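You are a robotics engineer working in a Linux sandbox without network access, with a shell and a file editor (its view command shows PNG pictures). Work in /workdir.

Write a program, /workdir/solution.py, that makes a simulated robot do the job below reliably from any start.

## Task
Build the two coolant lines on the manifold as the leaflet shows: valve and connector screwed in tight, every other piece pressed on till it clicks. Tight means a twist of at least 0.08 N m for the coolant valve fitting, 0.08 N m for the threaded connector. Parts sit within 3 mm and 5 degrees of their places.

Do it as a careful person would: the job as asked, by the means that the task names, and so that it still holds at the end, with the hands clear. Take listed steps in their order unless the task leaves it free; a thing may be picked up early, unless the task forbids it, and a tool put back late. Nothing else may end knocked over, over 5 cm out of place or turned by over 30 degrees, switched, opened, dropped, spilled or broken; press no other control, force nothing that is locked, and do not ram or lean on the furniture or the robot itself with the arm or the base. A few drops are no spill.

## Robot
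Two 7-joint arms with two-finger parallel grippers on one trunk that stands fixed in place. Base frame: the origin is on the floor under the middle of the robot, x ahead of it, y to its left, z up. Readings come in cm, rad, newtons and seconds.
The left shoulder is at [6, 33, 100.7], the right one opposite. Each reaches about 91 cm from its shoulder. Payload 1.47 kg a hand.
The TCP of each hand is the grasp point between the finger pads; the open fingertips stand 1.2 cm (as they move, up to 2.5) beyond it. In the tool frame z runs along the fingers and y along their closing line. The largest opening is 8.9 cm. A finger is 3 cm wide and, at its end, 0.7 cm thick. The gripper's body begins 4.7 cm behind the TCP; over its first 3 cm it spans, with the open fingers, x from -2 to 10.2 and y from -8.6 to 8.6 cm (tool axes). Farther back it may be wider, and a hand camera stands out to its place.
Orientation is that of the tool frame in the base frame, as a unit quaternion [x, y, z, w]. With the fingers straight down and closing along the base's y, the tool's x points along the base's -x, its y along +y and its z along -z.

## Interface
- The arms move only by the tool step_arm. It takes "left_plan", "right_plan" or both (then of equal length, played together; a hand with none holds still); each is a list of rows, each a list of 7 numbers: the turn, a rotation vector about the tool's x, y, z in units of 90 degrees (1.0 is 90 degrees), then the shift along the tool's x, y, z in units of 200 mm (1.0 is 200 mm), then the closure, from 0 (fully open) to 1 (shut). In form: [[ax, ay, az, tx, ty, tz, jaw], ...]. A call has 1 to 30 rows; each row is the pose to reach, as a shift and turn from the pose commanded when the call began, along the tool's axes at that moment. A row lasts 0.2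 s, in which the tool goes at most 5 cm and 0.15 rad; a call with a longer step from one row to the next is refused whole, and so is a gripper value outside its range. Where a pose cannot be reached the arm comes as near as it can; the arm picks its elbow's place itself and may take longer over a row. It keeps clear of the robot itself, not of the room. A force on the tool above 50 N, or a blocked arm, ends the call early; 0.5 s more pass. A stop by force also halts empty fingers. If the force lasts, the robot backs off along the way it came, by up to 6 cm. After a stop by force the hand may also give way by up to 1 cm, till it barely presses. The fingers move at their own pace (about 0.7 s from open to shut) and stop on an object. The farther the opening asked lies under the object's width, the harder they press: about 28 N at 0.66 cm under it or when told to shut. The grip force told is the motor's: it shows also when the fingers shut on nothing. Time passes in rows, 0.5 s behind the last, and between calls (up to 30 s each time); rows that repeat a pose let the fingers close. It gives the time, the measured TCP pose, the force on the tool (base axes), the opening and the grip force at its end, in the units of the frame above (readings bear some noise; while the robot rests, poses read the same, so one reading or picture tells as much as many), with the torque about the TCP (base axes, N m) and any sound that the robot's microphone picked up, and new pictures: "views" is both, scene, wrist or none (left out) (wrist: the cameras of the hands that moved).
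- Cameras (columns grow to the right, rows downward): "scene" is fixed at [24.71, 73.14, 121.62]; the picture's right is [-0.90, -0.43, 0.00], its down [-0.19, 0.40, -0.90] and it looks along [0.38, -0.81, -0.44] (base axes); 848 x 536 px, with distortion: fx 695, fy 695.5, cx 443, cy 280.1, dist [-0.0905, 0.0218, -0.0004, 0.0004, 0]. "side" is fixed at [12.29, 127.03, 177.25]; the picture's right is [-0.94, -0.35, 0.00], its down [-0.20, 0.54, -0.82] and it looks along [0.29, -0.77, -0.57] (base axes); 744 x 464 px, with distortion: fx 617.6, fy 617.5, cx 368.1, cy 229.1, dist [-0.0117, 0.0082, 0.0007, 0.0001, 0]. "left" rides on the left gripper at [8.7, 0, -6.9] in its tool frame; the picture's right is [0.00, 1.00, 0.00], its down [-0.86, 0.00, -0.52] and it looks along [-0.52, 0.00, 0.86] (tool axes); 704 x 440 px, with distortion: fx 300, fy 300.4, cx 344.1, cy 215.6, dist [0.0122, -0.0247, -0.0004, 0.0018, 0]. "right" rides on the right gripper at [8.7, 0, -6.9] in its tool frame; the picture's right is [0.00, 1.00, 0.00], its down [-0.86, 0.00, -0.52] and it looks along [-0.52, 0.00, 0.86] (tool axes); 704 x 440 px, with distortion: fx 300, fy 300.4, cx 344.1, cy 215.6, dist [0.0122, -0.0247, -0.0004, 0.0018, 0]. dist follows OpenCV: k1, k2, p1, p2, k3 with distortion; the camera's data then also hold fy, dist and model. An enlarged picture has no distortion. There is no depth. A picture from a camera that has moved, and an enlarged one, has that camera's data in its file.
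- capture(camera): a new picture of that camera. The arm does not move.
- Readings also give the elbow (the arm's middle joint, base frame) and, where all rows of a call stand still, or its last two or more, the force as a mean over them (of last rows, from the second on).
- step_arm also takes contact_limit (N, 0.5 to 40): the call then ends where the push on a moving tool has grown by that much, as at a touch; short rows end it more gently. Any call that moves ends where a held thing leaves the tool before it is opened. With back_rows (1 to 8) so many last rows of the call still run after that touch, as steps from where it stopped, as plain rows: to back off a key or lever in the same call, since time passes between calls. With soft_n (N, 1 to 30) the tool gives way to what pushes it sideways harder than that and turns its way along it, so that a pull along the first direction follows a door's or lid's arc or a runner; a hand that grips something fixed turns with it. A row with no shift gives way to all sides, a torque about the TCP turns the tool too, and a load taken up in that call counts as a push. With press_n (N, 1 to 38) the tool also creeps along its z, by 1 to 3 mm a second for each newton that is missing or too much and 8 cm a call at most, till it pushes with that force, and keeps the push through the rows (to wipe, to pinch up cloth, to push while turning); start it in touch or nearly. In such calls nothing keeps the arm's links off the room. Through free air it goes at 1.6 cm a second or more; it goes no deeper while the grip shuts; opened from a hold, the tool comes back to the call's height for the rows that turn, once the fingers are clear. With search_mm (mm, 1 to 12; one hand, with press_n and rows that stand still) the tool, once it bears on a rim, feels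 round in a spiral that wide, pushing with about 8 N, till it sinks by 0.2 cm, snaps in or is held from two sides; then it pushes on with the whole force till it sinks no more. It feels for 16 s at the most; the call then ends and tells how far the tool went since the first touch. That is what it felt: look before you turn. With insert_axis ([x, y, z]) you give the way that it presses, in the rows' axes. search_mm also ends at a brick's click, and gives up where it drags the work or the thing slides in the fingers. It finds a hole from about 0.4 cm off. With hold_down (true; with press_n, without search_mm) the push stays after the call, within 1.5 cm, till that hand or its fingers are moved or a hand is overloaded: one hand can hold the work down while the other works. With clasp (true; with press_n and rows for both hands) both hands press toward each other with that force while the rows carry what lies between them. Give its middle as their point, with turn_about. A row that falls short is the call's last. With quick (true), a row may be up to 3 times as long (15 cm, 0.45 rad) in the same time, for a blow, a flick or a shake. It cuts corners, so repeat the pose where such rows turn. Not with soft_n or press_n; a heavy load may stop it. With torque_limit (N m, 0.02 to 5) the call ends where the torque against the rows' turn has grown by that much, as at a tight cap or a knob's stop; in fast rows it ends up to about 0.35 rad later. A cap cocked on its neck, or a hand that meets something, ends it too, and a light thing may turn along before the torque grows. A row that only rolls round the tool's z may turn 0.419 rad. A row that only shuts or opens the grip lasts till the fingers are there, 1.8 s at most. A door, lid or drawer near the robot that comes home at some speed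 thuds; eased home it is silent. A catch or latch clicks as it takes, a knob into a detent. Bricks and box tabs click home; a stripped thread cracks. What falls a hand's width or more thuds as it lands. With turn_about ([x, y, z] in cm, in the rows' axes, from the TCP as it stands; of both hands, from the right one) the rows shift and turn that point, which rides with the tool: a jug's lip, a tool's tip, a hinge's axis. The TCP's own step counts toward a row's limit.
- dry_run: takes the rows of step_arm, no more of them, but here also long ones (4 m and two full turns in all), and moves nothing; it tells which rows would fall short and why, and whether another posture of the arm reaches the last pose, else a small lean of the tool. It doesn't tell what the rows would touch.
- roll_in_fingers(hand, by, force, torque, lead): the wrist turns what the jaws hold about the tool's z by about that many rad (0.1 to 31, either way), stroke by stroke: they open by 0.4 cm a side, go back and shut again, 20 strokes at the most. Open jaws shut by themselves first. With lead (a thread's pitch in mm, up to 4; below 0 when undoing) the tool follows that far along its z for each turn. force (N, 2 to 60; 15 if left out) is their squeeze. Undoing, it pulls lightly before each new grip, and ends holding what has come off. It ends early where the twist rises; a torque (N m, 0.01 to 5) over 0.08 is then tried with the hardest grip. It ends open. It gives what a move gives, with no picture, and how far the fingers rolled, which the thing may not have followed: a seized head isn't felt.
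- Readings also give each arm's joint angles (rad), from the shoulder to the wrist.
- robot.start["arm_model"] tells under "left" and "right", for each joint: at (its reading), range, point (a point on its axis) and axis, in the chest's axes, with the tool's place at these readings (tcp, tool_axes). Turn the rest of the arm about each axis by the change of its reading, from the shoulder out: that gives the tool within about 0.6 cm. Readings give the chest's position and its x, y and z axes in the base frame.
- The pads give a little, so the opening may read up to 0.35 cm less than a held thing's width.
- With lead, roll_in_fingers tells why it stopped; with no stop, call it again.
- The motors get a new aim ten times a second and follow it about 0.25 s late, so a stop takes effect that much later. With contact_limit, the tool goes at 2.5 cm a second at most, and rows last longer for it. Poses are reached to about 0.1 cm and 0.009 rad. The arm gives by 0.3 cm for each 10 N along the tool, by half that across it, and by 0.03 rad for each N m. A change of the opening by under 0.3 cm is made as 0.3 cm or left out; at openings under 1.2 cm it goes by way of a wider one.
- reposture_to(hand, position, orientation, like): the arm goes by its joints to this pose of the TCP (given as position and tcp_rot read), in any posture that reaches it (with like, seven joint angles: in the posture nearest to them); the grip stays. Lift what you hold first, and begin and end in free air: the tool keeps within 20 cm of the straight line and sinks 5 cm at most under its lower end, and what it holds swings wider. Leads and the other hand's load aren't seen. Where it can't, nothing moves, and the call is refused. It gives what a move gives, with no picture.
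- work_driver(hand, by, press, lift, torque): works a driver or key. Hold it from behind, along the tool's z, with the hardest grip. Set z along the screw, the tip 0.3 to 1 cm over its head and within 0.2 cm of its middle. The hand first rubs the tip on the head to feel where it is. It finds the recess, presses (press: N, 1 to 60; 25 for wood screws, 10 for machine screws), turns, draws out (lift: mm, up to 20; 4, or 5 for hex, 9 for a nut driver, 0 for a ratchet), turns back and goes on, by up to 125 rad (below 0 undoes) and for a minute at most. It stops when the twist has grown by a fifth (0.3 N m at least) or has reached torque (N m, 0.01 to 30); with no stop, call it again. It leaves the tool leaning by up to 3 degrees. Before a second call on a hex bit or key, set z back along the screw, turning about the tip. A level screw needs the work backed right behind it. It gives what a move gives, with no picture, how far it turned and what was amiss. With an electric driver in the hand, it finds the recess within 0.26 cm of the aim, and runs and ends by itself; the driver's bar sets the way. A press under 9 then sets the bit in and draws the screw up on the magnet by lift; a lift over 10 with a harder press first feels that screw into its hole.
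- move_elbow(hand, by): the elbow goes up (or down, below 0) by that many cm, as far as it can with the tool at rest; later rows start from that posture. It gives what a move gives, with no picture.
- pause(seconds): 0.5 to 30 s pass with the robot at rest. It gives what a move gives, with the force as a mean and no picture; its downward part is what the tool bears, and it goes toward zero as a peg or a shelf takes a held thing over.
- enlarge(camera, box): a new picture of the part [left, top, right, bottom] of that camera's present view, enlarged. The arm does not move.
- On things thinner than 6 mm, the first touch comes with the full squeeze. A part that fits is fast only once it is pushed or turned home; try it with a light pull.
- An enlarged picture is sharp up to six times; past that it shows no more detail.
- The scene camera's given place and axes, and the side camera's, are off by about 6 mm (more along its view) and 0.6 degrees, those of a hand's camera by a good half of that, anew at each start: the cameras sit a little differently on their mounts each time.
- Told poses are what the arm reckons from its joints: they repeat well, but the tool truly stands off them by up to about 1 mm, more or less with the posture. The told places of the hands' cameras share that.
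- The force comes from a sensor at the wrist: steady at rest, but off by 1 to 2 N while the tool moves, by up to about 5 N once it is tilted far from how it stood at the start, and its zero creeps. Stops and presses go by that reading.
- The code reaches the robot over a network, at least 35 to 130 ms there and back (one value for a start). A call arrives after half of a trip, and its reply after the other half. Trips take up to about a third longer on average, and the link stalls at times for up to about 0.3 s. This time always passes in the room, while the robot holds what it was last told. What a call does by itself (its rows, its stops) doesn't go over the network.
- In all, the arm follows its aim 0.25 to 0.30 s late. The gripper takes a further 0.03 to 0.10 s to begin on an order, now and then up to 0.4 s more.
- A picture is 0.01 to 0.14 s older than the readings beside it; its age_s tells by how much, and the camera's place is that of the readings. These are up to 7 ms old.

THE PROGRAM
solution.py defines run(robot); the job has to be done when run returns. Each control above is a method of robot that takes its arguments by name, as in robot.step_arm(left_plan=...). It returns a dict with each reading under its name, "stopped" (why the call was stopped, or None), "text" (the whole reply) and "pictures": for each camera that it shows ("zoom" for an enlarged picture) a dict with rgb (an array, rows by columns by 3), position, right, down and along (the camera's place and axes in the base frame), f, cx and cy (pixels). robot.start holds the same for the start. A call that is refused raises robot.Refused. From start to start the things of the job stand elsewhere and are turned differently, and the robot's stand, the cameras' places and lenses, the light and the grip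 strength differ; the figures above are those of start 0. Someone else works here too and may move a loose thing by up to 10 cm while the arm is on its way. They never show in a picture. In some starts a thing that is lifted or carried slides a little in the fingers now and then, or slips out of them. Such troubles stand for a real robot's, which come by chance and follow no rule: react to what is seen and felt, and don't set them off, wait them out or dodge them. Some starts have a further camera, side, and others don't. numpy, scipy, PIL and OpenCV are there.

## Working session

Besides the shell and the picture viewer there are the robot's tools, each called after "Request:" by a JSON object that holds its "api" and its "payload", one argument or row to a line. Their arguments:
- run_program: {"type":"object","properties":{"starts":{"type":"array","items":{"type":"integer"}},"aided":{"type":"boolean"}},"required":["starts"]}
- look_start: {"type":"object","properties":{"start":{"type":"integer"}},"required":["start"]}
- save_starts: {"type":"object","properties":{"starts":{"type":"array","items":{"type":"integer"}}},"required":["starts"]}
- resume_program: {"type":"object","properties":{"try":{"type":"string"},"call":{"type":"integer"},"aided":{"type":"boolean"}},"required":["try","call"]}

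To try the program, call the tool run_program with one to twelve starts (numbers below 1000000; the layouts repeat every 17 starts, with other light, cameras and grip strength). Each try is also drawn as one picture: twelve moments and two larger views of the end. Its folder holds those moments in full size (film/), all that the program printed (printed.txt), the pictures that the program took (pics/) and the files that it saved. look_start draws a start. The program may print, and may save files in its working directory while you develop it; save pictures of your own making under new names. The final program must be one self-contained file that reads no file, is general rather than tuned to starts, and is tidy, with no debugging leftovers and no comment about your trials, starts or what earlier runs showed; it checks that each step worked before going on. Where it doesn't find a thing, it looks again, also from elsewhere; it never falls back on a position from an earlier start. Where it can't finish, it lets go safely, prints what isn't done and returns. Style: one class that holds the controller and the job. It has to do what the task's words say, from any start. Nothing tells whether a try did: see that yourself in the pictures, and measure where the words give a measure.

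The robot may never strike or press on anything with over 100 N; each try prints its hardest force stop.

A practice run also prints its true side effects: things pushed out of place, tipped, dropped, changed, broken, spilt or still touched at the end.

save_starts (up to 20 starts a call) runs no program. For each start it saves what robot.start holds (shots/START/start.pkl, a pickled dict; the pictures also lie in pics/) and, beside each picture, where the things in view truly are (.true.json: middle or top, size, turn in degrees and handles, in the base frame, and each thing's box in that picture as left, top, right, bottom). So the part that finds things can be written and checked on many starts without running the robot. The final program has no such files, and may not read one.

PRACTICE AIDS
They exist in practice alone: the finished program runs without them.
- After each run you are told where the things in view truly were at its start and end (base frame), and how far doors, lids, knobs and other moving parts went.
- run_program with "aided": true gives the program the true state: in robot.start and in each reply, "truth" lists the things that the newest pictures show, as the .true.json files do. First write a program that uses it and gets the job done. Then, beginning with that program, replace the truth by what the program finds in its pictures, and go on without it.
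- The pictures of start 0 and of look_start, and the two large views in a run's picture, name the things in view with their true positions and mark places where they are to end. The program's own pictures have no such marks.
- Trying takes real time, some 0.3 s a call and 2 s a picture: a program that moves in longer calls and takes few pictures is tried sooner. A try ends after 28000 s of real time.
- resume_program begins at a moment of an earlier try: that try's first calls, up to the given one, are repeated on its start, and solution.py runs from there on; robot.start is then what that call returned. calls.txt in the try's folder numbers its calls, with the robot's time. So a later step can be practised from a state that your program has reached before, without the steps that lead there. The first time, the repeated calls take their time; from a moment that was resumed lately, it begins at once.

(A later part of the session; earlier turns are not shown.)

```bash
cd /workdir; cat src/f_grasp.py; sed -n 1,300p src/g_class.py
```

```text
# ---------------------------------------------------------------- ways to hold a part

PLAY, TIP_GAP = 0.35, 0.15
TILTS = np.radians([0, 10, -10, 20, -20, 30, -30, 42, -42, 55, -55])


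@lru_cache(maxsize=None)
def finger_sweep(width):
    """Points on the outside of the room that the fingers need to close on this width, in the tool frame."""
    inner, tip = width / 2, fingertip(width)
    outer = inner + PLAY + PAD_THICK
    pad = box_points((-PAD_HALF, inner, tip - PAD_LENGTH), (PAD_HALF, outer, tip), 0.55)
    pad = pad[(abs(pad[:, 0]) == PAD_HALF) | (pad[:, 2] == tip) | (pad[:, 1] == outer) & (pad[:, 2] > tip - 1.2)]
    backing = box_points((-0.9, outer + 0.55, tip - PAD_LENGTH), (0.9, outer + 0.55, tip - 0.9), 0.65)
    return np.vstack([pad, backing, pad * [1, -1, 1], backing * [1, -1, 1]])


def pad_depth(points, tip):
    """How far points in the tool frame lie inside the edge of the pads."""
    return np.minimum(PAD_HALF - abs(points[..., 0]), PAD_LENGTH / 2 - abs(points[..., 2] - tip + PAD_LENGTH / 2))


def closing_lines(part, for_fitting):
    """Lines along which the fingers may close on a part, each with the width and where the two pads may touch."""
    shape, turn = part.shape, part.frame[:3, :3]
    level = np.arctan2(-turn[2, 0], turn[2, 1])
    around = [X] if shape.wide else rot_z(level + np.radians(np.arange(0, 180, 15))) @ X

    def across(line, spots, points):
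        low, high = (points @ line).min(), (points @ line).max()
        spots = facing = spots + line * ((low + high) / 2 - spots.mean(0) @ line)
        if shape is VALVE and 2.45 < high - low < 4.5:
            facing = HANDLE[abs(HANDLE @ line) > abs(HANDLE @ line).max() - 0.02]
        return Record(line=line, width=high - low, spots=spots, facing=facing)

    band = shape.skin[(shape.skin[:, 2] > shape.waist[0, 2] - 0.1) & (shape.skin[:, 2] < shape.waist[-1, 2] + 0.1)]
    lines = [across(line, shape.waist, band) for line in around]
    if not for_fitting:
        for line, (point, width) in product(around, shape.nips):
            spots = np.array([point], float)
            lines.append(Record(line=line, width=width, spots=spots, facing=spots))
        if shape is not BRANCH and abs(turn[2, 2]) < 0.35:
            lines.append(across(unit(turn[:, 2] * [1, 1, 0]) @ turn, np.zeros((1, 3)), shape.skin))
            lines[-1].facing = np.array([shape.height * Z + 0.28 * turn[2]])
    return [entry for entry in lines if abs(turn[2] @ entry.line) < 0.55]


def pinches_along(part, entry, terrain):
    """Tool poses that close along one line with the fingers as deep as the terrain lets them go, and their merit."""
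    line, spots = part.frame[:3, :3] @ entry.line, carry(part.frame, entry.spots)
    down = unit(line * line[2] - Z)
    level = np.cross(line, down)
    width = round(entry.width, 1)
    tip, sweep = fingertip(width), finger_sweep(width)
    turns = np.concatenate([np.stack([level, line, down], -1) @ rot_y(TILTS) @ rot_z(flip) for flip in (0.0, np.pi)])
    reach = np.ptp(spots @ level) / 2 + 1.3
    sideways = np.linspace(-reach, reach, 2 * int(reach / 0.3) + 1)[:, None, None] * level
    tools = pose(turns, spots.mean(0) + sideways - (tip - 1.3) * turns[:, :, 2]).reshape(-1, 4, 4)
    points = carry(tools, sweep)
    for _ in range(1 if abs(line[2]) < 0.02 else 3):
        rise = np.clip(TIP_GAP - headroom(terrain.fingers[1], points), 0, 3)[:, None] * down / down[2]
        tools, points = shifted(tools, rise), points + rise[:, None]
    depths, facing = (pad_depth(carry(inverse(tools) @ part.frame, touch), tip) for touch in (entry.spots, entry.facing))
    depths = np.minimum(depths, facing.max(1, keepdims=True))
    keep = (depths.max(1) > 0.28) & (headroom(terrain.fingers[1], points) > 0.1)
    tools, points, depths = tools[keep], points[keep], depths[keep]
    own = carry(inverse(tools) @ part.frame, part.shape.skin[::4])
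    beside = abs(own[..., 1]) - entry.width / 2
    in_the_way = (abs(own[..., 0]) < PAD_HALF + 0.25) & (own[..., 2] < tip + 0.1) & (beside > 0.03) & (beside < 1.8)
    keep = (~in_the_way.any(1) & (own[..., 2].min(1) > -4)
            & (headroom(terrain.hand, carry(tools, hand_points(round(width + 1, 1))[1])) > 0.6))
    tools, points, depths = tools[keep], points[keep], depths[keep]
    spare = sum(extra * (headroom(terrain.fingers[i], points) > 0.05) for i, extra in ((2, 0.2), (3, 0.3)))
    heights = np.where(depths > 0.12, entry.spots[:, 2], np.nan)
    span = np.nan_to_num(np.fmax.reduce(heights, 1) - np.fmin.reduce(heights, 1))
    merit = 2.5 * np.minimum(depths.max(1), 0.7) + 0.4 * np.minimum(span, 1.8) + 1.4 * spare - 1.2 * abs(line[2])
    return [Record(tool=tool, width=entry.width, opening=min(WIDEST, entry.width + 2 * PLAY + room), down=down,
                   depth=depth, merit=value + 0.4 * (tool[:3, 2] @ down - 1))
            for tool, room, depth, value in zip(tools, spare, depths.max(1), merit)]


def pinches(part, terrain, for_fitting):
    return [pinch for entry in closing_lines(part, for_fitting) for pinch in pinches_along(part, entry, terrain)]


def slides(part, heights):
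    """Shifts by which a part can slide over a map, each with the part as it would then lie."""
    low, skin = -spread(-heights, 0.5), carry(part.frame, part.shape.skin[::3])
    least = min(0, headroom(low, skin)) - 0.25
    for heading, distance in product(np.radians(np.arange(0, 360, 22.5)), (2.5, 5.0, 8.0)):
        shift = distance * rot_z(heading) @ X
        path = skin + np.linspace(0, 1, 14)[:, None, None] * shift
        if headroom(low, path).min() > least and low[cells_of(path[-1].mean(0) + 2.5 * unit(shift))] >= 0:
            yield shift, Record(shape=part.shape, frame=shifted(part.frame, shift - max(0, headroom(heights, path[-1])) * Z))


def room_around(part, heights):
    """How far, on the whole, a lying part is from steps in a map."""
    skin = carry(part.frame, part.shape.skin)
    level = abs(heights - heights[cells_of(skin.mean(0))]) < 0.3
    return np.minimum(cv2.distanceTransform(level.astype(np.uint8), cv2.DIST_L2, 5)[cells_of(skin)] * CELL, 3).mean()


def pushing_tools(part, shift, aside, terrain, with_part):
    """Tool poses from which the shut fingertips, this far aside of its middle, push a part along; with their merit."""
    fingers, body = hand_points(0.0)
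    skin, path = carry(part.frame, part.shape.skin), np.linspace(0, 1, 10)[:, None, None, None] * (shift + 0.5 * unit(shift))
    tips = (skin.mean(0) * [1, 1, 0] + aside * np.cross(Z, unit(shift))
            - np.arange(0.5, part.shape.radius + 3, 0.25)[:, None] * unit(shift))
    found = []
    for spin, lean in product(np.radians([0, 90, 180, 270]), (0 * X, 0.4 * X, -0.4 * X, 0.4 * Y, -0.4 * Y, -0.7 * Y)):
        turn = rot(lean) @ rot_z(np.arctan2(shift[1], shift[0]) + spin) @ TOOL_DOWN
        tools = pose(turn, tips - fingertip(0) * turn[:, 2])
        rise = TIP_GAP - headroom(terrain.fingers[1], carry(tools, fingers[::2]) + path).min(0)
        tools = shifted(tools, np.maximum(rise, TIP_GAP)[:, None] * Z)
        own = carry(inverse(tools), skin[::3] - 0.7 * unit(shift))
        bite = np.minimum(np.minimum(PAD_HALF - abs(own[..., 0]), PAD_THICK - abs(own[..., 1]) + 0.3), fingertip(0) - own[..., 2])
        clear = ((headroom(with_part.fingers[1], carry(tools, fingers)) > 0.1) & (bite.max(1) > 0.25)
                 & (headroom(terrain.hand, carry(tools, body) + path).min(0) > 0.5))
        found += [(tool, -0.5 * length(lean) - 0.5 * up) for tool, up in zip(tools[clear][:1], rise[clear])]
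    return found


def upright_tools(step, held, width, terrain, in_advance=False):
    """Tool poses that put a held part (its pose in the tool frame) on its place, each with its room to spare.

    A plan made in advance needs wider margins, as the part never sits in the fingers quite as planned.
    """
    turns = np.radians([0, 180] if step.shape.wide else np.arange(0, 360, 15))
    foot = step.frame if step.below else shifted(step.frame, (THREAD_DEPTH - LEAD_IN) * Z)
    tools = foot @ pose(rot_z(turns)) @ inverse(held)
    tools = tools[tools[:, 0, 2] > (-0.1 if in_advance else -0.3)]
    fingers, body = carry(tools, finger_sweep(round(width, 1))), carry(tools, hand_points(round(width + 1, 1))[1])
    finger_room, body_room = headroom(terrain.fingers[0], fingers), headroom(terrain.hand, body)
    least = np.minimum(finger_room, fingers[..., 2].min(1) - foot[2, 3] + 0.75)
    if step.shape is FLAT_NOZZLE:  # The pads slide past the bead below, which is no wider than the foot that they hold.
        least = finger_room = np.full(len(tools), 0.8)
    if in_advance:
        clear = (least > 0.35) & (body_room > 0.7)
    else:
        clear = (least > 0.1) & (headroom(terrain.fingers[3], body) > 0.2)
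    spare = np.clip(body_room, -1, 2) / 4 + 0.5 * np.clip(finger_room, 0, 0.8)
    return list(zip(tools[clear], spare[clear]))


def free_spots(heights, shape):
    """Level places on the bench or a board with room all round for a part and the fingers, the roomiest first."""
    spots = []
    for level in (0.0, BOARD_TOP):
        room = cv2.distanceTransform((abs(heights - level) < 0.1).astype(np.uint8), cv2.DIST_L2, 5) * CELL
        merit = (np.minimum(room - shape.radius, 3) + 0.4 * np.minimum(length(FLOOR * [1, 0.8, 0]), 14)
                 - 0.3 * np.maximum(0, abs(BACK - 2) - 6) - 0.2 * np.maximum(0, BESIDE - 20))
        merit[room < max(0.75 * shape.radius, 2.3)] = -np.inf
        for _ in range(6):
            cell = np.unravel_index(merit.argmax(), merit.shape)
            if np.isfinite(merit[cell]):
                spots.append((merit[cell], FLOOR[cell] + level * Z))
            merit[length(FLOOR - FLOOR[cell]) < 4] = -np.inf
    return [spot for _, spot in sorted(spots, key=lambda entry: -entry[0])]


def laid_down(shape, spot, heading, held):
    """The pose of a held part lying at a spot, rolled so that the tool points down as far as it can."""
    turns = lying(shape, heading) @ rot_z(np.radians([0, 180] if shape.wide else np.arange(0, 360, 5)))
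    turn = turns[(turns @ held[:3, :3].T)[:, 2, 2].argmin()]
    middle = spot - ((shape.skin - shape.middle) @ turn[2]).min() * Z
    return pose(turn, middle - turn @ shape.middle)


def laying_tools(shape, places, held, width, terrain, highest):
    """Tool poses that leave a held part at most this high over one of these places, each with its merit."""
    tools = []
    for rank, (spot, heading) in enumerate(places):
        tool = laid_down(shape, spot, heading, held) @ inverse(held)
        drop = max(0, TIP_GAP - headroom(terrain.fingers[2], carry(tool, finger_sweep(round(width, 1)))),
                   0.6 - headroom(terrain.hand, carry(tool, hand_points(round(width + 1, 1))[1])))
        if drop < highest:
            tools.append((shifted(tool, drop * Z), -0.1 * rank - 2 * drop))
    return tools


# ---------------------------------------------------------------- the job

NO_LOAD = np.zeros((0, 3))
TIGHT_NM, TIGHTENING = 0.12, 0.26
SEATING_PUSH, GRIP_BEARS, PADS_RUB, HARDEST_PUSH, ARM_STIFFNESS = 8, 25, 6, 34, 20
ASKEW, MOST_ASKEW = np.radians([2.5, 4.3])
WALL_GAP = 12.8
ATTEMPTS = 6


class Setback(Exception):
    """A step did not work out; the scene is looked at anew."""


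class CoolantLines:
    def __init__(self, robot):
        self.robot = robot
        self.state = dict(robot.start)
        self.lens = {hand: robot.start["pictures"][hand] for hand in HANDS}
        self.arms = {hand: arm_geometry(robot.start, hand) for hand in HANDS}
        self.white = {hand: white_of(self.lens[hand]["rgb"]) for hand in HANDS}
        self.mount = {hand: np.zeros(7) for hand in HANDS}
        self.bench = {hand: pose() for hand in HANDS}
        self.opening = {hand: WIDEST for hand in HANDS}
        self.aim = {hand: self.told(hand) for hand in HANDS}
        self.idle = {hand: np.zeros(6) for hand in HANDS}
        self.resting = dict.fromkeys(HANDS)
        self.hands, self.active, self.ends, self.lane = [], None, None, None
        self.steps, self.step, self.loose, self.held = leaflet_steps(), None, [], None
        self.ground = unmapped_bench()
        self.terrain = make_terrain(self.ground)
        self.clicks, self.setbacks, self.random = 0, 0, np.random.default_rng(0)

    # ------------------------------------------------------------ readings and plain moves

    def call(self, control, **arguments):
        try:
            reply = getattr(self.robot, control)(**arguments)
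        except self.robot.Refused as refusal:
            raise Setback(f"{control} was refused: {refusal}") from refusal
        self.state.update(reply)
        heard = " ".join(line for line in reply["text"].splitlines() if "heard" in line)
        self.clicks += "snap" in heard or "click" in heard
        doubtful = self.step if "pop" in heard else None
        while doubtful and doubtful.below:
            doubtful.fast = doubtful.done = False
            doubtful = doubtful.below
        return reply

    def told(self, hand):
        return pose(Rotation.from_quat(self.state[hand + "_tcp_rot"]).as_matrix(), self.state[hand + "_position"])

    def tool(self, hand):
        return inverse(self.bench[hand]) @ self.told(hand)

    def aimed(self, hand):
        return inverse(self.bench[hand]) @ self.aim[hand]

    def joints(self, hand):
        return np.array(self.state[hand + "_joint angles"])

    def width(self, hand):
        return self.state[hand + "_gripper_width"]

    def wrench(self, hand):
        """The force and the torque on the tool as read, in the bench's axes."""
        return (np.array([self.state[hand + "_ft_force"], self.state[hand + "_ft_torque"]]) @ self.bench[hand][:3, :3]).ravel()

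    def borne(self, hand):
        """How much force and torque have changed since the hand was last free."""
        return self.wrench(hand) - self.idle[hand]

    def shoulder(self, hand):
        return carry(inverse(self.bench[hand]), self.arms[hand].shoulder)

    def rows(self, hand, steps, **options):
        """Plays steps (a turn in rad and a shift in cm, in the tool's axes) with the present opening."""
        jaw = float(np.clip(1 - self.opening[hand] / WIDEST, 0, 1))
        plan = [[*map(float, np.asarray(step) / ([np.pi / 2] * 3 + [20] * 3)), jaw] for step in steps]
        reply = self.call("step_arm", **{hand + "_plan": plan}, **options)
        self.aim[hand] = self.aim[hand] @ pose(rot(steps[-1][:3]), steps[-1][3:])
        if reply["stopped"] or "press_n" in options:
            self.aim[hand] = self.told(hand)
        return reply

    def grip(self, hand, opening):
        self.opening[hand] = opening
        self.rows(hand, np.zeros((2, 6)))

    def glide(self, hand, goal, stride=1.5, swing=0.12, **options):
        """Moves the tool straight to a pose, and tells whether something stopped it."""
        way = inverse(self.aim[hand]) @ self.bench[hand] @ goal
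        turn, shift = rot_vector(way[:3, :3]), way[:3, 3]
        count = int(np.clip(np.ceil(max(length(shift) / stride, length(turn) / swing)), 1, 29))
        shares = [*np.arange(1, count + 1) / count, 1]
        return self.rows(hand, np.outer(shares, [*turn, *shift]), **options)["stopped"]

    def move_freely(self, hand, goal, stride=1.5):
        """Moves the tool straight to a pose where nothing should be in its way."""
        for _ in range(2):
            stopped = self.glide(hand, goal, stride, contact_limit=8)
            self.aim[hand], miss = self.told(hand), apart(self.tool(hand), goal)[0]
            if stopped or miss < 0.13:
                break
        if stopped or miss > 0.5:
            raise Setback("the hand was held up on its way")
        self.idle[hand] = self.wrench(hand)

    def relax(self, hand):
        """Gives way to what pushes on the tool, till little of that is left."""
        self.glide(hand, self.tool(hand), 0.4)
        for _ in range(4):
            force = self.borne(hand)[:3]
            if length(force) < 3:
                break
            self.glide(hand, shifted(self.aimed(hand), force / ARM_STIFFNESS), 0.2)
        self.aim[hand] = self.told(hand)

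    def twist(self, hand, angle, **options):
        """Turns the tool about the upright through its TCP, and tells whether something stopped it."""
        return self.glide(hand, turned(self.aimed(hand), rot_z(angle), self.aimed(hand)[:3, 3]), **options)

    def lead(self, hand, goal):
        """Takes the fingertips to a pose against a resistance. The arm gives, so its aim is led on by what is missing."""
        aim, tip = goal, fingertip(self.width(hand)) * Z
        for _ in range(6):
            self.glide(hand, aim, 0.25, 0.08)
            miss = carry(goal, tip) - carry(self.tool(hand), tip)
            if not 0.025 < length(miss[:2]) < 1.0 or length(self.borne(hand)[:3]) > 12:
                break
            aim = shifted(aim, miss * [0.8, 0.8, 0])

    def settle(self, hand, force, lowest):
        """Pushes a held part down till a click, this force or this height, giving way where a ball guides it aside."""
        clicks = self.clicks
        for _ in range(32):
            borne = self.borne(hand)[:3]
            if self.clicks > clicks or borne[2] > force or self.tool(hand)[2, 3] < lowest:
                break
            aside = np.clip(borne * [0.8, 0.8, 0] / ARM_STIFFNESS, -0.15, 0.15)
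            self.glide(hand, shifted(self.aimed(hand), aside - 0.13 * Z), 0.1)

    def wiggle(self, hand):
        """Circles the tool a little about its aim, so that what it presses on a ball does not stick halfway."""
        angles = np.linspace(0, 4 * np.pi, 21)
        shifts = np.minimum(0.2, 0.5 * np.sin(angles / 4))[:, None] * (rot_z(angles) @ X) @ self.tool(hand)[:3, :3]
        self.rows(hand, np.hstack([0 * shifts, shifts]))

    def feel_in(self, hand, force, reach):
        """Presses down, feeling round for the hole under what the hand holds."""
        self.rows(hand, np.zeros((3, 6)), press_n=force, search_mm=reach, insert_axis=(-self.tool(hand)[2, :3]).tolist())
        self.relax(hand)

    def push(self, hand, force):
        """Pushes straight down from a light touch till there is a click or this force; tells whether there was.

        The arm gives under the load, also sideways, so its aim is led on by what it has given.
        """
        start, clicks = self.tool(hand), self.clicks
        aim, borne = self.aimed(hand), 0.0
        while self.clicks == clicks and borne < force and start[2, 3] - min(aim[2, 3] + 2.5, self.tool(hand)[2, 3]) < 1.0:
            aim = shifted(aim, (start - self.tool(hand))[:3, 3] * [1, 1, 0] - np.clip((force - borne) / 20, 0.12, 0.4) * Z)
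            if self.glide(hand, aim, 0.1):
                break
            borne = self.borne(hand)[2]
        self.relax(hand)
        return self.clicks > clicks or borne >= force

    def view(self, hand, picture):
        return make_view(picture, self.white[hand], self.mount[hand], self.width(hand), self.bench[hand])

    def look(self, hand, box):
        return self.view(hand, self.call("enlarge", camera=hand, box=[int(v) for v in box])["pictures"]["zoom"])

    def look_at(self, hand, target, radius):
        """An enlarged view of what lies around a target."""
        lens = self.lens[hand]
        size = np.array(lens["rgb"].shape[1::-1])
        seen = carry(inverse(self.tool(hand) @ CAMERA), target)
        half = np.minimum(lens["f"] * radius / max(seen[2], 1) * np.array([1.3, 1]), size / 2)
        middle = np.clip([lens["cx"], lens["cy"]] + lens["f"] * seen[:2] / max(seen[2], 1), half, size - half)
        return self.look(hand, (*(middle - half), *(middle + half)))

    # ------------------------------------------------------------ postures and routes

    def arm_places(self, hand, joints):
        """The tool's pose and the centres of balls that cover the arm, in the bench frame."""
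        tools, balls = forward(self.arms[hand], joints)
        to_bench = inverse(self.bench[hand])
        return to_bench @ tools, carry(to_bench, balls)

    def set_lane(self, trust):
        """The arms stay within the bench's ends, where walls may stand, or at least no farther out than the shoulders."""
        right, left = trust * self.ends + [WALL_GAP, -WALL_GAP]
        self.lane = min(right, self.shoulder("right")[1] - 1.5), max(left, self.shoulder("left")[1] + 1.5)
        self.resting = dict.fromkeys(HANDS)
        self.resting = {hand: self.rest_posture(hand) for hand in HANDS}

    def arm_room(self, hand, joints, terrain=None):
        """The room to spare between an arm and the bench, its ends and the robot's trunk.

        With a terrain to plan on, the other arm is taken to be at rest; else things count as they are now.
        """
        tools, balls = self.arm_places(hand, joints)
        own = carry(self.bench[hand], balls)
        mine = np.concatenate([balls, carry(tools, HAND_BALLS)], -2)
        gaps_to = [mine[..., 1] - self.lane[0], self.lane[1] - mine[..., 1],
                   np.maximum(own[..., 0] - PLATFORM_FRONT, own[..., 2] - PLATFORM_TOP - 2) - ARM_RADIUS,
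                   length(own[..., 5:, :2] - self.arms[hand].shoulder[:2]) - 17]
        other = HANDS[hand == "left"]
        other_joints = self.resting[other] if terrain else self.joints(other)
        if other_joints is not None:
            their_tool, theirs = self.arm_places(other, other_joints)
            theirs = np.vstack([theirs, carry(their_tool, HAND_BALLS)])
            gaps_to.append(length(mine[..., None, :] - theirs).min(-1) - 2 * ARM_RADIUS - 3)
        return np.minimum(headroom((terrain or self.terrain).arm, balls) - ARM_RADIUS, np.concatenate(gaps_to, -1).min(-1))

    def posture(self, hand, tool, near=None, terrain=None):
        """The easiest clear posture for a tool pose and its cost, or None; only such as an arm takes by itself."""
        joints = postures(self.arms[hand], self.bench[hand] @ tool)
        cost = strain(self.arms[hand], joints)
        if near is not None:
            cost = cost + 0.15 * length(joints - near)
        order = np.argsort(cost)[:60]
        order = order[~np.tril(length(joints[order, None] - joints[order]) < 1.2, -1).any(1)]
        order = order[self.arm_room(hand, joints[order], terrain) > 0] if len(order) else order
        return Record(joints=joints[order[0]], cost=cost[order[0]]) if len(order) else None

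    def load(self, hand):
        holds = self.held and self.held.hand == hand
        return carry(self.held.pose, self.held.part.shape.points[::9]) if holds else NO_LOAD

    def hand_room(self, hand, tools):
        """How far the hand and its load pass over everything."""
        fingers, body = hand_points(round(self.width(hand), 1))
        return headroom(self.terrain.passing, carry(tools, np.vstack([fingers[::5], body, self.load(hand)])))

    def route(self, hand, begin, end):
        """Postures from one toward another that keep clear of everything, as low and straight as may be."""
        arm, ends = self.arms[hand], np.array([begin, end])
        tools = self.arm_places(hand, ends)[0]
        first, last = tools[:, :3, 3]
        arm_room, hand_room = min(-1, self.arm_room(hand, ends).min() - 0.5), min(1.5, self.hand_room(hand, tools).min() - 0.3)
        straight, swung = (first + last) / 2, self.arm_places(hand, (begin + end) / 2)[0][:3, 3]
        for rise, middle in product((0, 3, 6, 10, 15, 21), (straight, swung, (-9, *straight[1:]))):
            corners = np.array([first, first, middle, last, last])
            if self.held:
                corners[2, 0] = max(corners[2, 0], -5)
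            corners[1:4, 2] = np.maximum(corners[1:4, 2], max(first[2], last[2]) + rise if rise else 0)
            shares = np.array([0, 0, 0.5, 1, 1])
            effort = np.cumsum([0, *(length(np.diff(corners, axis=0)) / 3 + np.diff(shares) * abs(end - begin).max() / 0.12)])
            at = np.linspace(0, effort[-1], int(effort[-1]) + 3)
            places, shares = np.stack([np.interp(at, effort, column) for column in corners.T], -1), np.interp(at, effort, shares)
            turns = self.arm_places(hand, begin + shares[:, None] * (end - begin))[0][:, :3, :3]
            if self.hand_room(hand, pose(turns, places)).min() > hand_room - 1:
                way = in_strides(arm, homing(arm, begin, end, carry(self.bench[hand], places), shares))[1:]
                taken = self.arm_places(hand, way)[0]
                if (max(apart(taken[-1], tools[1])) < 0.03 and self.hand_room(hand, taken).min() > hand_room
                        and self.arm_room(hand, way).min() > arm_room):
                    return way
        return None

    def waypoints(self, hand, joints):
        """Postures by way of which an arm may get to one that it cannot go to directly."""
        halfway = self.arm_places(hand, (self.joints(hand) + joints) / 2)[0]
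        tools = [self.above(hand, tool, least) for tool, least in ((self.tool(hand), 0), (halfway, 0), (halfway, 8))]
        for pitch, ahead, beside in product((0.5, 0.0, 1.0), (-9, 2), (0.5, 0.0, 0.9)):
            tools.append(pose(rot_y(-pitch) @ TOOL_DOWN, (ahead, beside * self.shoulder(hand)[1], 27)))
        return (found.joints for found in (self.posture(hand, tool, joints) for tool in tools) if found)

    def way_to(self, hand, joints, tried):
        """A route to a posture, or else to a waypoint not yet tried from which there is one; with its goal."""
        def arrives(way):
            return way is not None and abs(way[-1] - joints)[:4].max() < 1.2

        way = self.route(hand, self.joints(hand), joints)
        if arrives(way):
            return way, joints
        for via in self.waypoints(hand, joints):
            way = None if any(abs(via - old).max() < 0.2 for old in tried) else self.route(hand, self.joints(hand), via)
            begin = None if way is None else self.swivel(hand, way[-1], via)[1]
            if way is not None and abs(begin - self.joints(hand)).max() > 0.1 and arrives(self.route(hand, begin, joints)):
                return way, via
        raise Setback("no clear way for the arm")

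    def travel(self, hand, joints):
        """Takes the arm to a posture through free air."""
        tried = []
        for _ in range(7):
            way, goal = self.way_to(hand, joints, tried)
            if self.go_along(hand, way):
                self.bring_elbow(hand, goal)
                tried.append(goal)
                taken, meant = strain(self.arms[hand], np.array([self.joints(hand), joints]))
                if goal is joints and (abs(self.joints(hand) - joints)[4:].max() < 1.5 or taken < meant + 1):
                    return
        raise Setback("the arm does not take the posture")

    def go_along(self, hand, way):
        """Leads the tool as these postures would, and tells whether the arm has kept to them to the end."""
```

```bash
cd /workdir; sed -n 301,680p src/g_class.py
```

```text
        for piece in np.array_split(way, len(way) // 13 + 1):
            tools = forward(self.arms[hand], piece)[0]
            steps = inverse(self.aim[hand]) @ tools
            reply = self.rows(hand, np.hstack([rot_vector(steps[:, :3, :3]), steps[:, :3, 3]]))
            distance, angle = apart(self.told(hand), tools[-1])
            self.aim[hand] = self.told(hand) if distance > 0.25 or angle > 0.03 else self.aim[hand]
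            if reply["stopped"] or distance > 1 or angle > 0.1:
                raise Setback(f"the arm did not get through: {reply['stopped'] or 'it fell short'}")
            if abs(self.joints(hand) - piece[-1]).max() > 0.25:
                return False
        return True

    def swivel(self, hand, joints, goal):
        """How far the elbow can be raised, with the tool at rest, toward where a goal has it; and the posture then."""
        arm = self.arms[hand]
        way = steer(arm, np.linspace(joints, goal, 8), forward(arm, joints)[0][None])
        heights = forward(arm, way)[1][:, 0, 2]
        end = heights.argmax() or -1
        clear = self.arm_room(hand, way).min() > min(-1.5, self.arm_room(hand, joints) - 0.5)
        return (heights[end] - heights[0], way[end]) if clear and abs(heights[end] - heights[0]) > 0.6 else (0.0, joints)

    def bring_elbow(self, hand, goal):
        lift = self.swivel(hand, self.joints(hand), goal)[0]
        if lift:
            self.call("move_elbow", hand=hand, by=float(lift))

    def above(self, hand, tool, least):
        """A tool pose raised till hand and load pass over everything."""
        return shifted(tool, max(least, 1.8 - self.hand_room(hand, tool)) * Z)

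    def hover(self, hand, tool, near, least):
        found = self.posture(hand, self.above(hand, tool, least), near) or self.posture(hand, self.above(hand, tool, 2.0), near)
        if found is None:
            raise Setback("the arm cannot get above the place")
        self.travel(hand, found.joints)

    def rise(self, hand, least):
        self.move_freely(hand, self.above(hand, self.tool(hand), least))

    def rest_posture(self, hand):
        """A posture out of the other arm's way: before the own shoulder, with the hand's camera turned outward."""
        shoulder, plans = self.arms[hand].shoulder, []
        side = np.sign(shoulder[1])
        for ahead, outward, spin in product((36, 41, 46, 51), (8, 4, 0, -5, -10), (1.5, 0.8, 0)):
            place = shoulder[0] + ahead, shoulder[1] + side * outward, self.bench[hand][2, 3] + 33
            found = self.posture(hand, inverse(self.bench[hand]) @ pose(rot_z(side * spin) @ TOOL_DOWN, place), terrain=self.terrain)
            if found:
                room = min(4, self.arm_room(hand, found.joints, self.terrain))
                plans.append((0.5 * found.cost + 0.1 * (ahead - outward) - 0.5 * spin - 0.3 * room, found.joints))
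        return min(plans, key=lambda plan: plan[0])[1] if plans else self.joints(hand)

    def rest(self, hand):
        if max(apart(self.told(hand), forward(self.arms[hand], self.resting[hand])[0])) > 0.5:
            self.travel(hand, self.resting[hand])

    def use(self, hand):
        if self.active != hand:
            self.rest(HANDS[hand == "left"])
            self.active = hand

    # ------------------------------------------------------------ looking

    def vantages(self, hand, target, distance):
        """Postures from which the hand's camera sees a target clear of the fingers."""
        self.use(hand)
        self.grip(hand, WIDEST)
        outward = target - self.shoulder(hand)
        found = []
        for heading, pitch, spin in product((np.arctan2(outward[1], outward[0]), 0.0, 0.7, -0.7),
                                            np.radians([0, 20, 40, 60, 80]), np.radians(np.arange(0, 360, 45))):
            turn = rot_z(heading) @ rot_y(-pitch) @ TOOL_DOWN @ rot_z(spin)
            sight = turn @ CAMERA[:3, :3] @ unit([0, -0.25, 1])
            tool = pose(turn, target - distance * sight - turn @ CAMERA[:3, 3])
            spot = self.posture(hand, tool, self.joints(hand)) if sight[2] < -0.45 and self.hand_room(hand, tool) > 1.5 else None
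            if spot:
                hidden = headroom(self.terrain.fingers[2], target - np.arange(3, distance, 0.3)[:, None] * sight) < 0
                found.append(Record(joints=spot.joints, cost=spot.cost + 2 * hidden, sight=sight, turn=turn))
        return found

    def go_to_vantage(self, hand, spots, dislike):
        """Takes the camera to the best of these vantages that the arm can get to."""
        if not spots:
            raise Setback("no place to look from")
        spots = sorted(spots, key=lambda spot: spot.cost + dislike(spot))[:6]
        spot = next((spot for spot in spots if self.route(hand, self.joints(hand), spot.joints) is not None), spots[0])
        self.travel(hand, spot.joints)
        return spot

    def close_views(self, hand, target, radius, steepness, toward=None):
        """Two near views of a target from different sides, looking down about this steeply and about this way."""
        def dislike(spot):
            return 4 * abs(spot.sight[2] + steepness) + (0 if toward is None else 4 * (1 - unit(spot.sight[:2]) @ toward[:2]))

        spots = []
        for distance in (14, 18, 23, 28):
            spots += self.vantages(hand, target, distance) if len(spots) < 40 else []
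        first = self.go_to_vantage(hand, spots, dislike)
        views = [self.look_at(hand, target, radius)]
        self.go_to_vantage(hand, spots, lambda spot: dislike(spot) + 0.2 * length(spot.joints - first.joints)
                           + 5 * max(0, 1.0 - angle_between(spot.sight, first.sight)))
        return views + [self.look_at(hand, target, radius)]

    def nearest_hand(self, point):
        return min(self.hands, key=lambda hand: length(point - self.shoulder(hand)) - 4 * (hand == self.active))

    def find_bench(self):
        """Finds the manifold in the hands' first views, else in views with the hands turned."""
        views = [self.view(hand, self.lens[hand]) for hand in HANDS]
        for swing in (0.5, -1.0, 0.5, None):
            bench, score = find_manifold(views)
            if score > 0.4:
                break
            if swing is None:
                raise Setback("the manifold is not to be seen")
            for hand in HANDS:
                self.glide(hand, turned(self.tool(hand), rot_z(swing), self.tool(hand)[:3, 3]), contact_limit=8)
                views.append(self.view(hand, self.call("capture", camera=hand)["pictures"][hand]))
        self.bench, self.ends = {hand: bench for hand in HANDS}, bench_ends(views, bench)
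        self.set_lane(0.88)

    def calibrate_hand(self, hand):
        """Measures the bench frame, as this arm reckons it, and its camera's mount from views of the manifold."""
        target = BLOCK_TOP / 2 * Z
        spots = self.vantages(hand, target, 17) + self.vantages(hand, target, 25)
        seen, views = [], []

        def sameness(spot):
            return -2.5 * min((0.5 * length(rot_vector(spot.turn @ old.turn.T)) + 2 * angle_between(spot.sight, old.sight)
                               for old in seen), default=-2 * spot.sight[2])

        while len(views) < 13:
            seen.append(self.go_to_vantage(hand, spots, sameness))
            views.append(self.look_at(hand, target, 9))
            if len(views) in (7, 10, 13):
                bench, mount, marks = calibrate(views, find_manifold(views, pose())[0])
                if marks >= 16:
                    self.bench[hand], self.mount[hand] = self.bench[hand] @ bench, mount
                    self.hands.append(hand)
                    return
        print(f"The {hand} camera could not be calibrated.")

    def built(self):
        return [step.part for step in self.steps if step.part]

    def others(self, part):
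        return [other for other in self.loose if other is not part]

    def terrain_with(self, parts):
        return make_terrain(with_parts(self.ground, parts))

    def remap(self):
        self.terrain = self.terrain_with(self.loose + self.built())

    def survey(self, distance=30.0):
        """Looks over the whole bench: finds the loose parts and maps all else."""
        stations = [((-3, beside, 0), (0, 0, -1)) for beside in (-29, 0, 29)]
        stations += [((7, beside, 0), (0, 0, -1)) for beside in (-16, 16)]
        stations += [((3, beside, 0), (0.6, 0.01 * beside, -1)) for beside in (-35, -11, 11, 33)]
        first = self.nearest_hand(self.tool(self.active)[:3, 3]) == "left"
        views, (height, width) = [], self.lens["left"]["rgb"].shape[:2]
        for target, sight in sorted(stations, key=lambda station: station[0][1], reverse=first):
            hand = self.nearest_hand(target)
            try:
                self.go_to_vantage(hand, self.vantages(hand, np.array(target, float), distance),
                                   lambda spot: 5 * angle_between(spot.sight, sight) + 1.5 * (1 + spot.turn[1, 1]))
            except Setback:
                continue
            views += [self.look(hand, (left * width, 0, (left + 0.57) * width, 0.68 * height)) for left in (0, 0.43)]
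        if len(views) < 6:
            raise Setback("the bench cannot be looked over")
        self.ends = np.sort([*self.ends, *bench_ends(views, pose())])[[0, -1]]
        front, back = free_depth(views)
        wanted = [step.shape for step in self.steps if not step.part]
        self.loose = find_parts(views, (BACK > front - 2) & (BACK < back + 1) & (BESIDE < 48), wanted, self.built())
        self.ground = map_ground(views, front, back, self.loose + self.built())
        self.remap()
        self.set_lane(1.0)

    def inspect(self, part, views):
        """Fits a loose part and its neighbours to near views."""
        everything = self.loose + self.built()
        for near in sorted(self.loose, key=lambda other: distance_between(other, part)):
            if distance_between(near, part) < 7:
                trial = Record(shape=near.shape, frame=near.frame)
                if refine(trial, views, [other for other in everything if other is not near]) > 0.42:
                    near.frame = trial.frame
                elif near is part:
                    raise Setback(f"the {part.shape.name} is not where it was")
        self.remap()

    # ------------------------------------------------------------ planning

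    def approach(self, hand, tool, terrain, near=None):
        """The posture for a tool pose that the arm can also come down to from over everything, or None."""
        found = self.posture(hand, tool, near, terrain)
        rise = max(5.5, 2.0 - headroom(terrain.passing, carry(tool, np.vstack(hand_points(3.0)))))
        raised = found and self.posture(hand, shifted(tool, rise * Z), found.joints, terrain)
        return found if raised and abs(raised.joints - found.joints)[5:].max() < 1.5 else None

    def best_pinch(self, part, others, hands, for_fitting, sequel):
        """The best way for one of the hands to take a part that also allows what is to follow, or None.

        The sequel gives the worth of what follows, or None, from a hand, the part's pose in it and the width.
        """
        terrain = self.terrain_with(others)
        options = pinches(part, terrain, for_fitting)
        for option in options:
            option.merit += 0.15 * min(self.setbacks, 3) * self.random.normal()
        plans, settled, worth = [], set(), {}
        for option in sorted(options, key=lambda option: -option.merit):
            held, attitude = inverse(option.tool) @ part.frame, np.round(option.tool[:3, :3], 2).tobytes()
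            for hand in hands if attitude not in settled else ():
                key = hand, *np.round(8 * held[:3, 2]), *np.round(4 * held[:3, 3])
                if key not in worth:
                    worth[key] = sequel(hand, held, option.width)
                if worth[key] is not None:
                    settled.add(attitude)
                    found = self.approach(hand, option.tool, terrain)
                    if found:
                        plans.append(Record(**vars(option), hand=hand, joints=found.joints, held=held, fitting=for_fitting,
                                            value=option.merit + worth[key] - 0.4 * found.cost + 0.2 * (hand == self.active)))
            if len(plans) > 24:
                break
        return max(plans, key=lambda plan: plan.value, default=None)

    def best_tool(self, hand, tools, terrain, near=None):
        """Of tool poses with their merit, the best one that the arm reaches, or None."""
        plans = []
        outward = unit((tools[0][0][:3, 3] - self.shoulder(hand)) * [1, 1, 0]) if tools else None
        for tool, merit in sorted(tools, key=lambda entry: -entry[1] - entry[0][:3, 2] @ outward):
            found = self.approach(hand, tool, terrain, near) if len(plans) < 5 else None
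            if found:
                plans.append(Record(tool=tool, joints=found.joints, value=merit - 0.4 * found.cost))
        return max(plans, key=lambda plan: plan.value, default=None)

    def fitting_pinch(self, part, step, hands):
        """The best way to take a part from where it lies straight to its place, with the earlier steps done."""
        earlier = self.steps[:self.steps.index(step)]
        others = [other for other in self.others(part) if self.step_of(other) not in earlier]
        others += [before.part or before for before in earlier]
        terrain = self.terrain_with(others)

        def sequel(hand, held, width):
            plan = self.best_tool(hand, upright_tools(step, held, width, terrain, True), terrain)
            return plan and plan.value

        return self.best_pinch(part, others, hands, True, sequel)

    def step_of(self, part):
        """The last step that may still need this part."""
        return [step for step in self.steps if step.shape is part.shape and not step.part][-1]

    def lies_ready(self, part):
        """Whether the fingers get a good hold of a part where it lies, in a way that fits its step."""
        plan = self.fitting_pinch(part, self.step_of(part), self.hands)
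        return plan is not None and plan.merit > 2.0

    def places_for(self, part, clear_of):
        """Free spots, each as a list of poses for a part: first where it would lie ready, then anywhere else."""
        heights = with_parts(self.ground, self.others(part) + self.built())
        here, around, spare = part.frame, spread(heights, 0.8), []
        spots = [spot for spot in free_spots(heights, part.shape) if not clear_of or length(spot - middle_of(clear_of)) > 12]
        for spot in spots[:8]:
            ready, free = [], []
            for heading in np.radians([0, 180, 90, 270, 45, 135, 225, 315]):
                part.frame = laid_down(part.shape, spot, heading, pose(rot(np.pi / 2 * X)))
                if headroom(around, carry(part.frame, part.shape.skin)) > -0.1 and max(apart(part.frame, here)) > 0.7:
                    (ready if self.lies_ready(part) else free).append((spot, heading))
            part.frame = here
            if free and length(spot - carry(here, part.shape.middle)) > 5:
                spare.append(free)
            if ready:
                yield ready
        yield from spare

    def moving_pinch(self, part, places, hands):
        """The best way to take a part to one of these places."""
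        others = self.others(part) + self.built()
        terrain = self.terrain_with(others)

        def sequel(hand, held, width):
            plan = self.best_tool(hand, laying_tools(part.shape, places, held, width, terrain, 1.2), terrain)
            return plan and plan.value

        return self.best_pinch(part, others, hands, False, sequel)

    def ease(self, part, others):
        """The merit of the best way to pick a part up at all, among these others and what is built."""
        plan = self.best_pinch(part, others + self.built(), self.hands, False, lambda *_: 0.0)
        return plan.merit if plan else -np.inf

    # ------------------------------------------------------------ handling

    def plan_closely(self, part, planner):
        """Looks closely at a loose part and brings the hand above it, as the planner (given the hands) says."""
        plan = planner(self.hands)
        if plan is None:
            return None
        hand, middle = plan.hand, middle_of(part)
        self.inspect(part, self.close_views(hand, middle, 7.0, 0.87))
        plan = planner([hand])
        if plan:
            self.hover(hand, plan.tool, plan.joints, 5.5)
            heights = with_parts(self.ground, self.others(part) + self.built())
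            if coverage(part.shape, part.frame, self.look_at(hand, middle, 7.0), heights) < 0.7:
                raise Setback(f"the {part.shape.name} has been moved")
        return plan

    def take(self, part, planner):
        """Picks up a loose part as the planner says, and tells whether it found a way."""
        plan = self.plan_closely(part, planner)
        if plan is None:
            return False
        hand = plan.hand
        self.grip(hand, plan.opening)
        self.move_freely(hand, shifted(plan.tool, -2.2 * plan.down))
        touched = self.glide(hand, plan.tool, 0.25, contact_limit=3)
        miss = (self.tool(hand) - plan.tool)[:3, 3]
        if touched:
            self.glide(hand, shifted(self.tool(hand), -0.02 * plan.down))
        if -miss @ plan.down > max(0.2, plan.depth - 0.3):
            raise Setback(f"the fingers met something beside the {part.shape.name}")
        self.grip(hand, 0.0)
        if not -0.5 - 0.8 * (part.shape is VALVE) < self.width(hand) - plan.width < 0.3 + 0.8 * (part.shape is VALVE):
            raise Setback(f"the fingers did not close on the {part.shape.name}")
        slid = (self.tool(hand) - plan.tool)[:3, 3] @ plan.tool[:3, :3] * [1, 0, 1]
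        self.held = Record(hand=hand, part=part, pose=shifted(plan.held, -slid), width=self.width(hand))
        if part.shape is VALVE and plan.fitting:
            self.held.pose[1, 3] = np.sign(self.held.pose[1, 1]) * (self.held.width / 2 - 1.08)
        self.loose.remove(part)
        self.remap()
        self.move_freely(hand, shifted(self.tool(hand), -1.5 * plan.down), 0.5)
        self.rise(hand, 3.5)
        self.check_hold()
        return True

    def check_hold(self):
        """Makes sure that the part is still in the fingers, and sees how it sits there."""
        hand, shape = self.held.hand, self.held.part.shape
        if abs(self.width(hand) - self.held.width) > 0.5:
            raise Setback(f"the {shape.name} slipped out of the fingers")
        tool = self.tool(hand)
        frame = tool @ self.held.pose
        view = self.look_at(hand, carry(frame, shape.middle), shape.radius + 1.2)
        firm = np.array([0.7, 0.7 if shape is VALVE else 3.0, 0.7, 2.5, 2.5, 2.5])[:, None] * np.kron(np.eye(2), tool[:3, :3].T)
        alike = [other for other in self.loose + self.built() if other.shape.colour == shape.colour]
        for spreads in ((0.6, 0.4, 0.3, 0.2), (0.15, 0.1, 0.07, 0.07, 0.05)):
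            frame = fit(shape, frame, evidence(shape, frame, [view], alike, 2 * spreads[0]), spreads, firm)
        if coverage(shape, frame, view) < 0.35:
            raise Setback(f"the {shape.name} is not seen in the fingers")
        ends = np.outer([0, shape.height], Z)
        if length(carry(frame, ends) - carry(tool @ self.held.pose, ends)).max() > 0.25:
            self.held.pose = inverse(tool) @ frame

    def release(self, opening):
        """Opens the fingers a little beyond a width, and tells where the part is left."""
        hand, part = self.held.hand, self.held.part
        part.frame, self.held = self.tool(hand) @ self.held.pose, None
        self.grip(hand, min(WIDEST, opening + 0.15 + 2 * PLAY))
        return part

    def lay_down(self, places):
        hand = self.held.hand
        tools = laying_tools(self.held.part.shape, places, self.held.pose, self.held.width, self.terrain, 2.5)
        plan = self.best_tool(hand, tools, self.terrain, self.joints(hand))
        if plan is None:
            raise Setback(f"no place to lay the {self.held.part.shape.name} down")
        self.hover(hand, plan.tool, plan.joints, 4.0)
        self.move_freely(hand, shifted(plan.tool, 1.2 * Z))
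        self.glide(hand, shifted(plan.tool, -0.1 * Z), 0.15, contact_limit=2.5)
        self.loose.append(self.release(self.width(hand)))
        self.remap()
        self.rise(hand, 4.0)

    def move_aside(self, part, clear_of=None):
        """Moves a part to a better place, and tells whether the fingers could get at it."""
        if self.ease(part, self.others(part)) > -np.inf:
            for places in self.places_for(part, clear_of):
                if self.take(part, lambda hands: self.moving_pinch(part, places, hands)):
                    self.lay_down(places)
```

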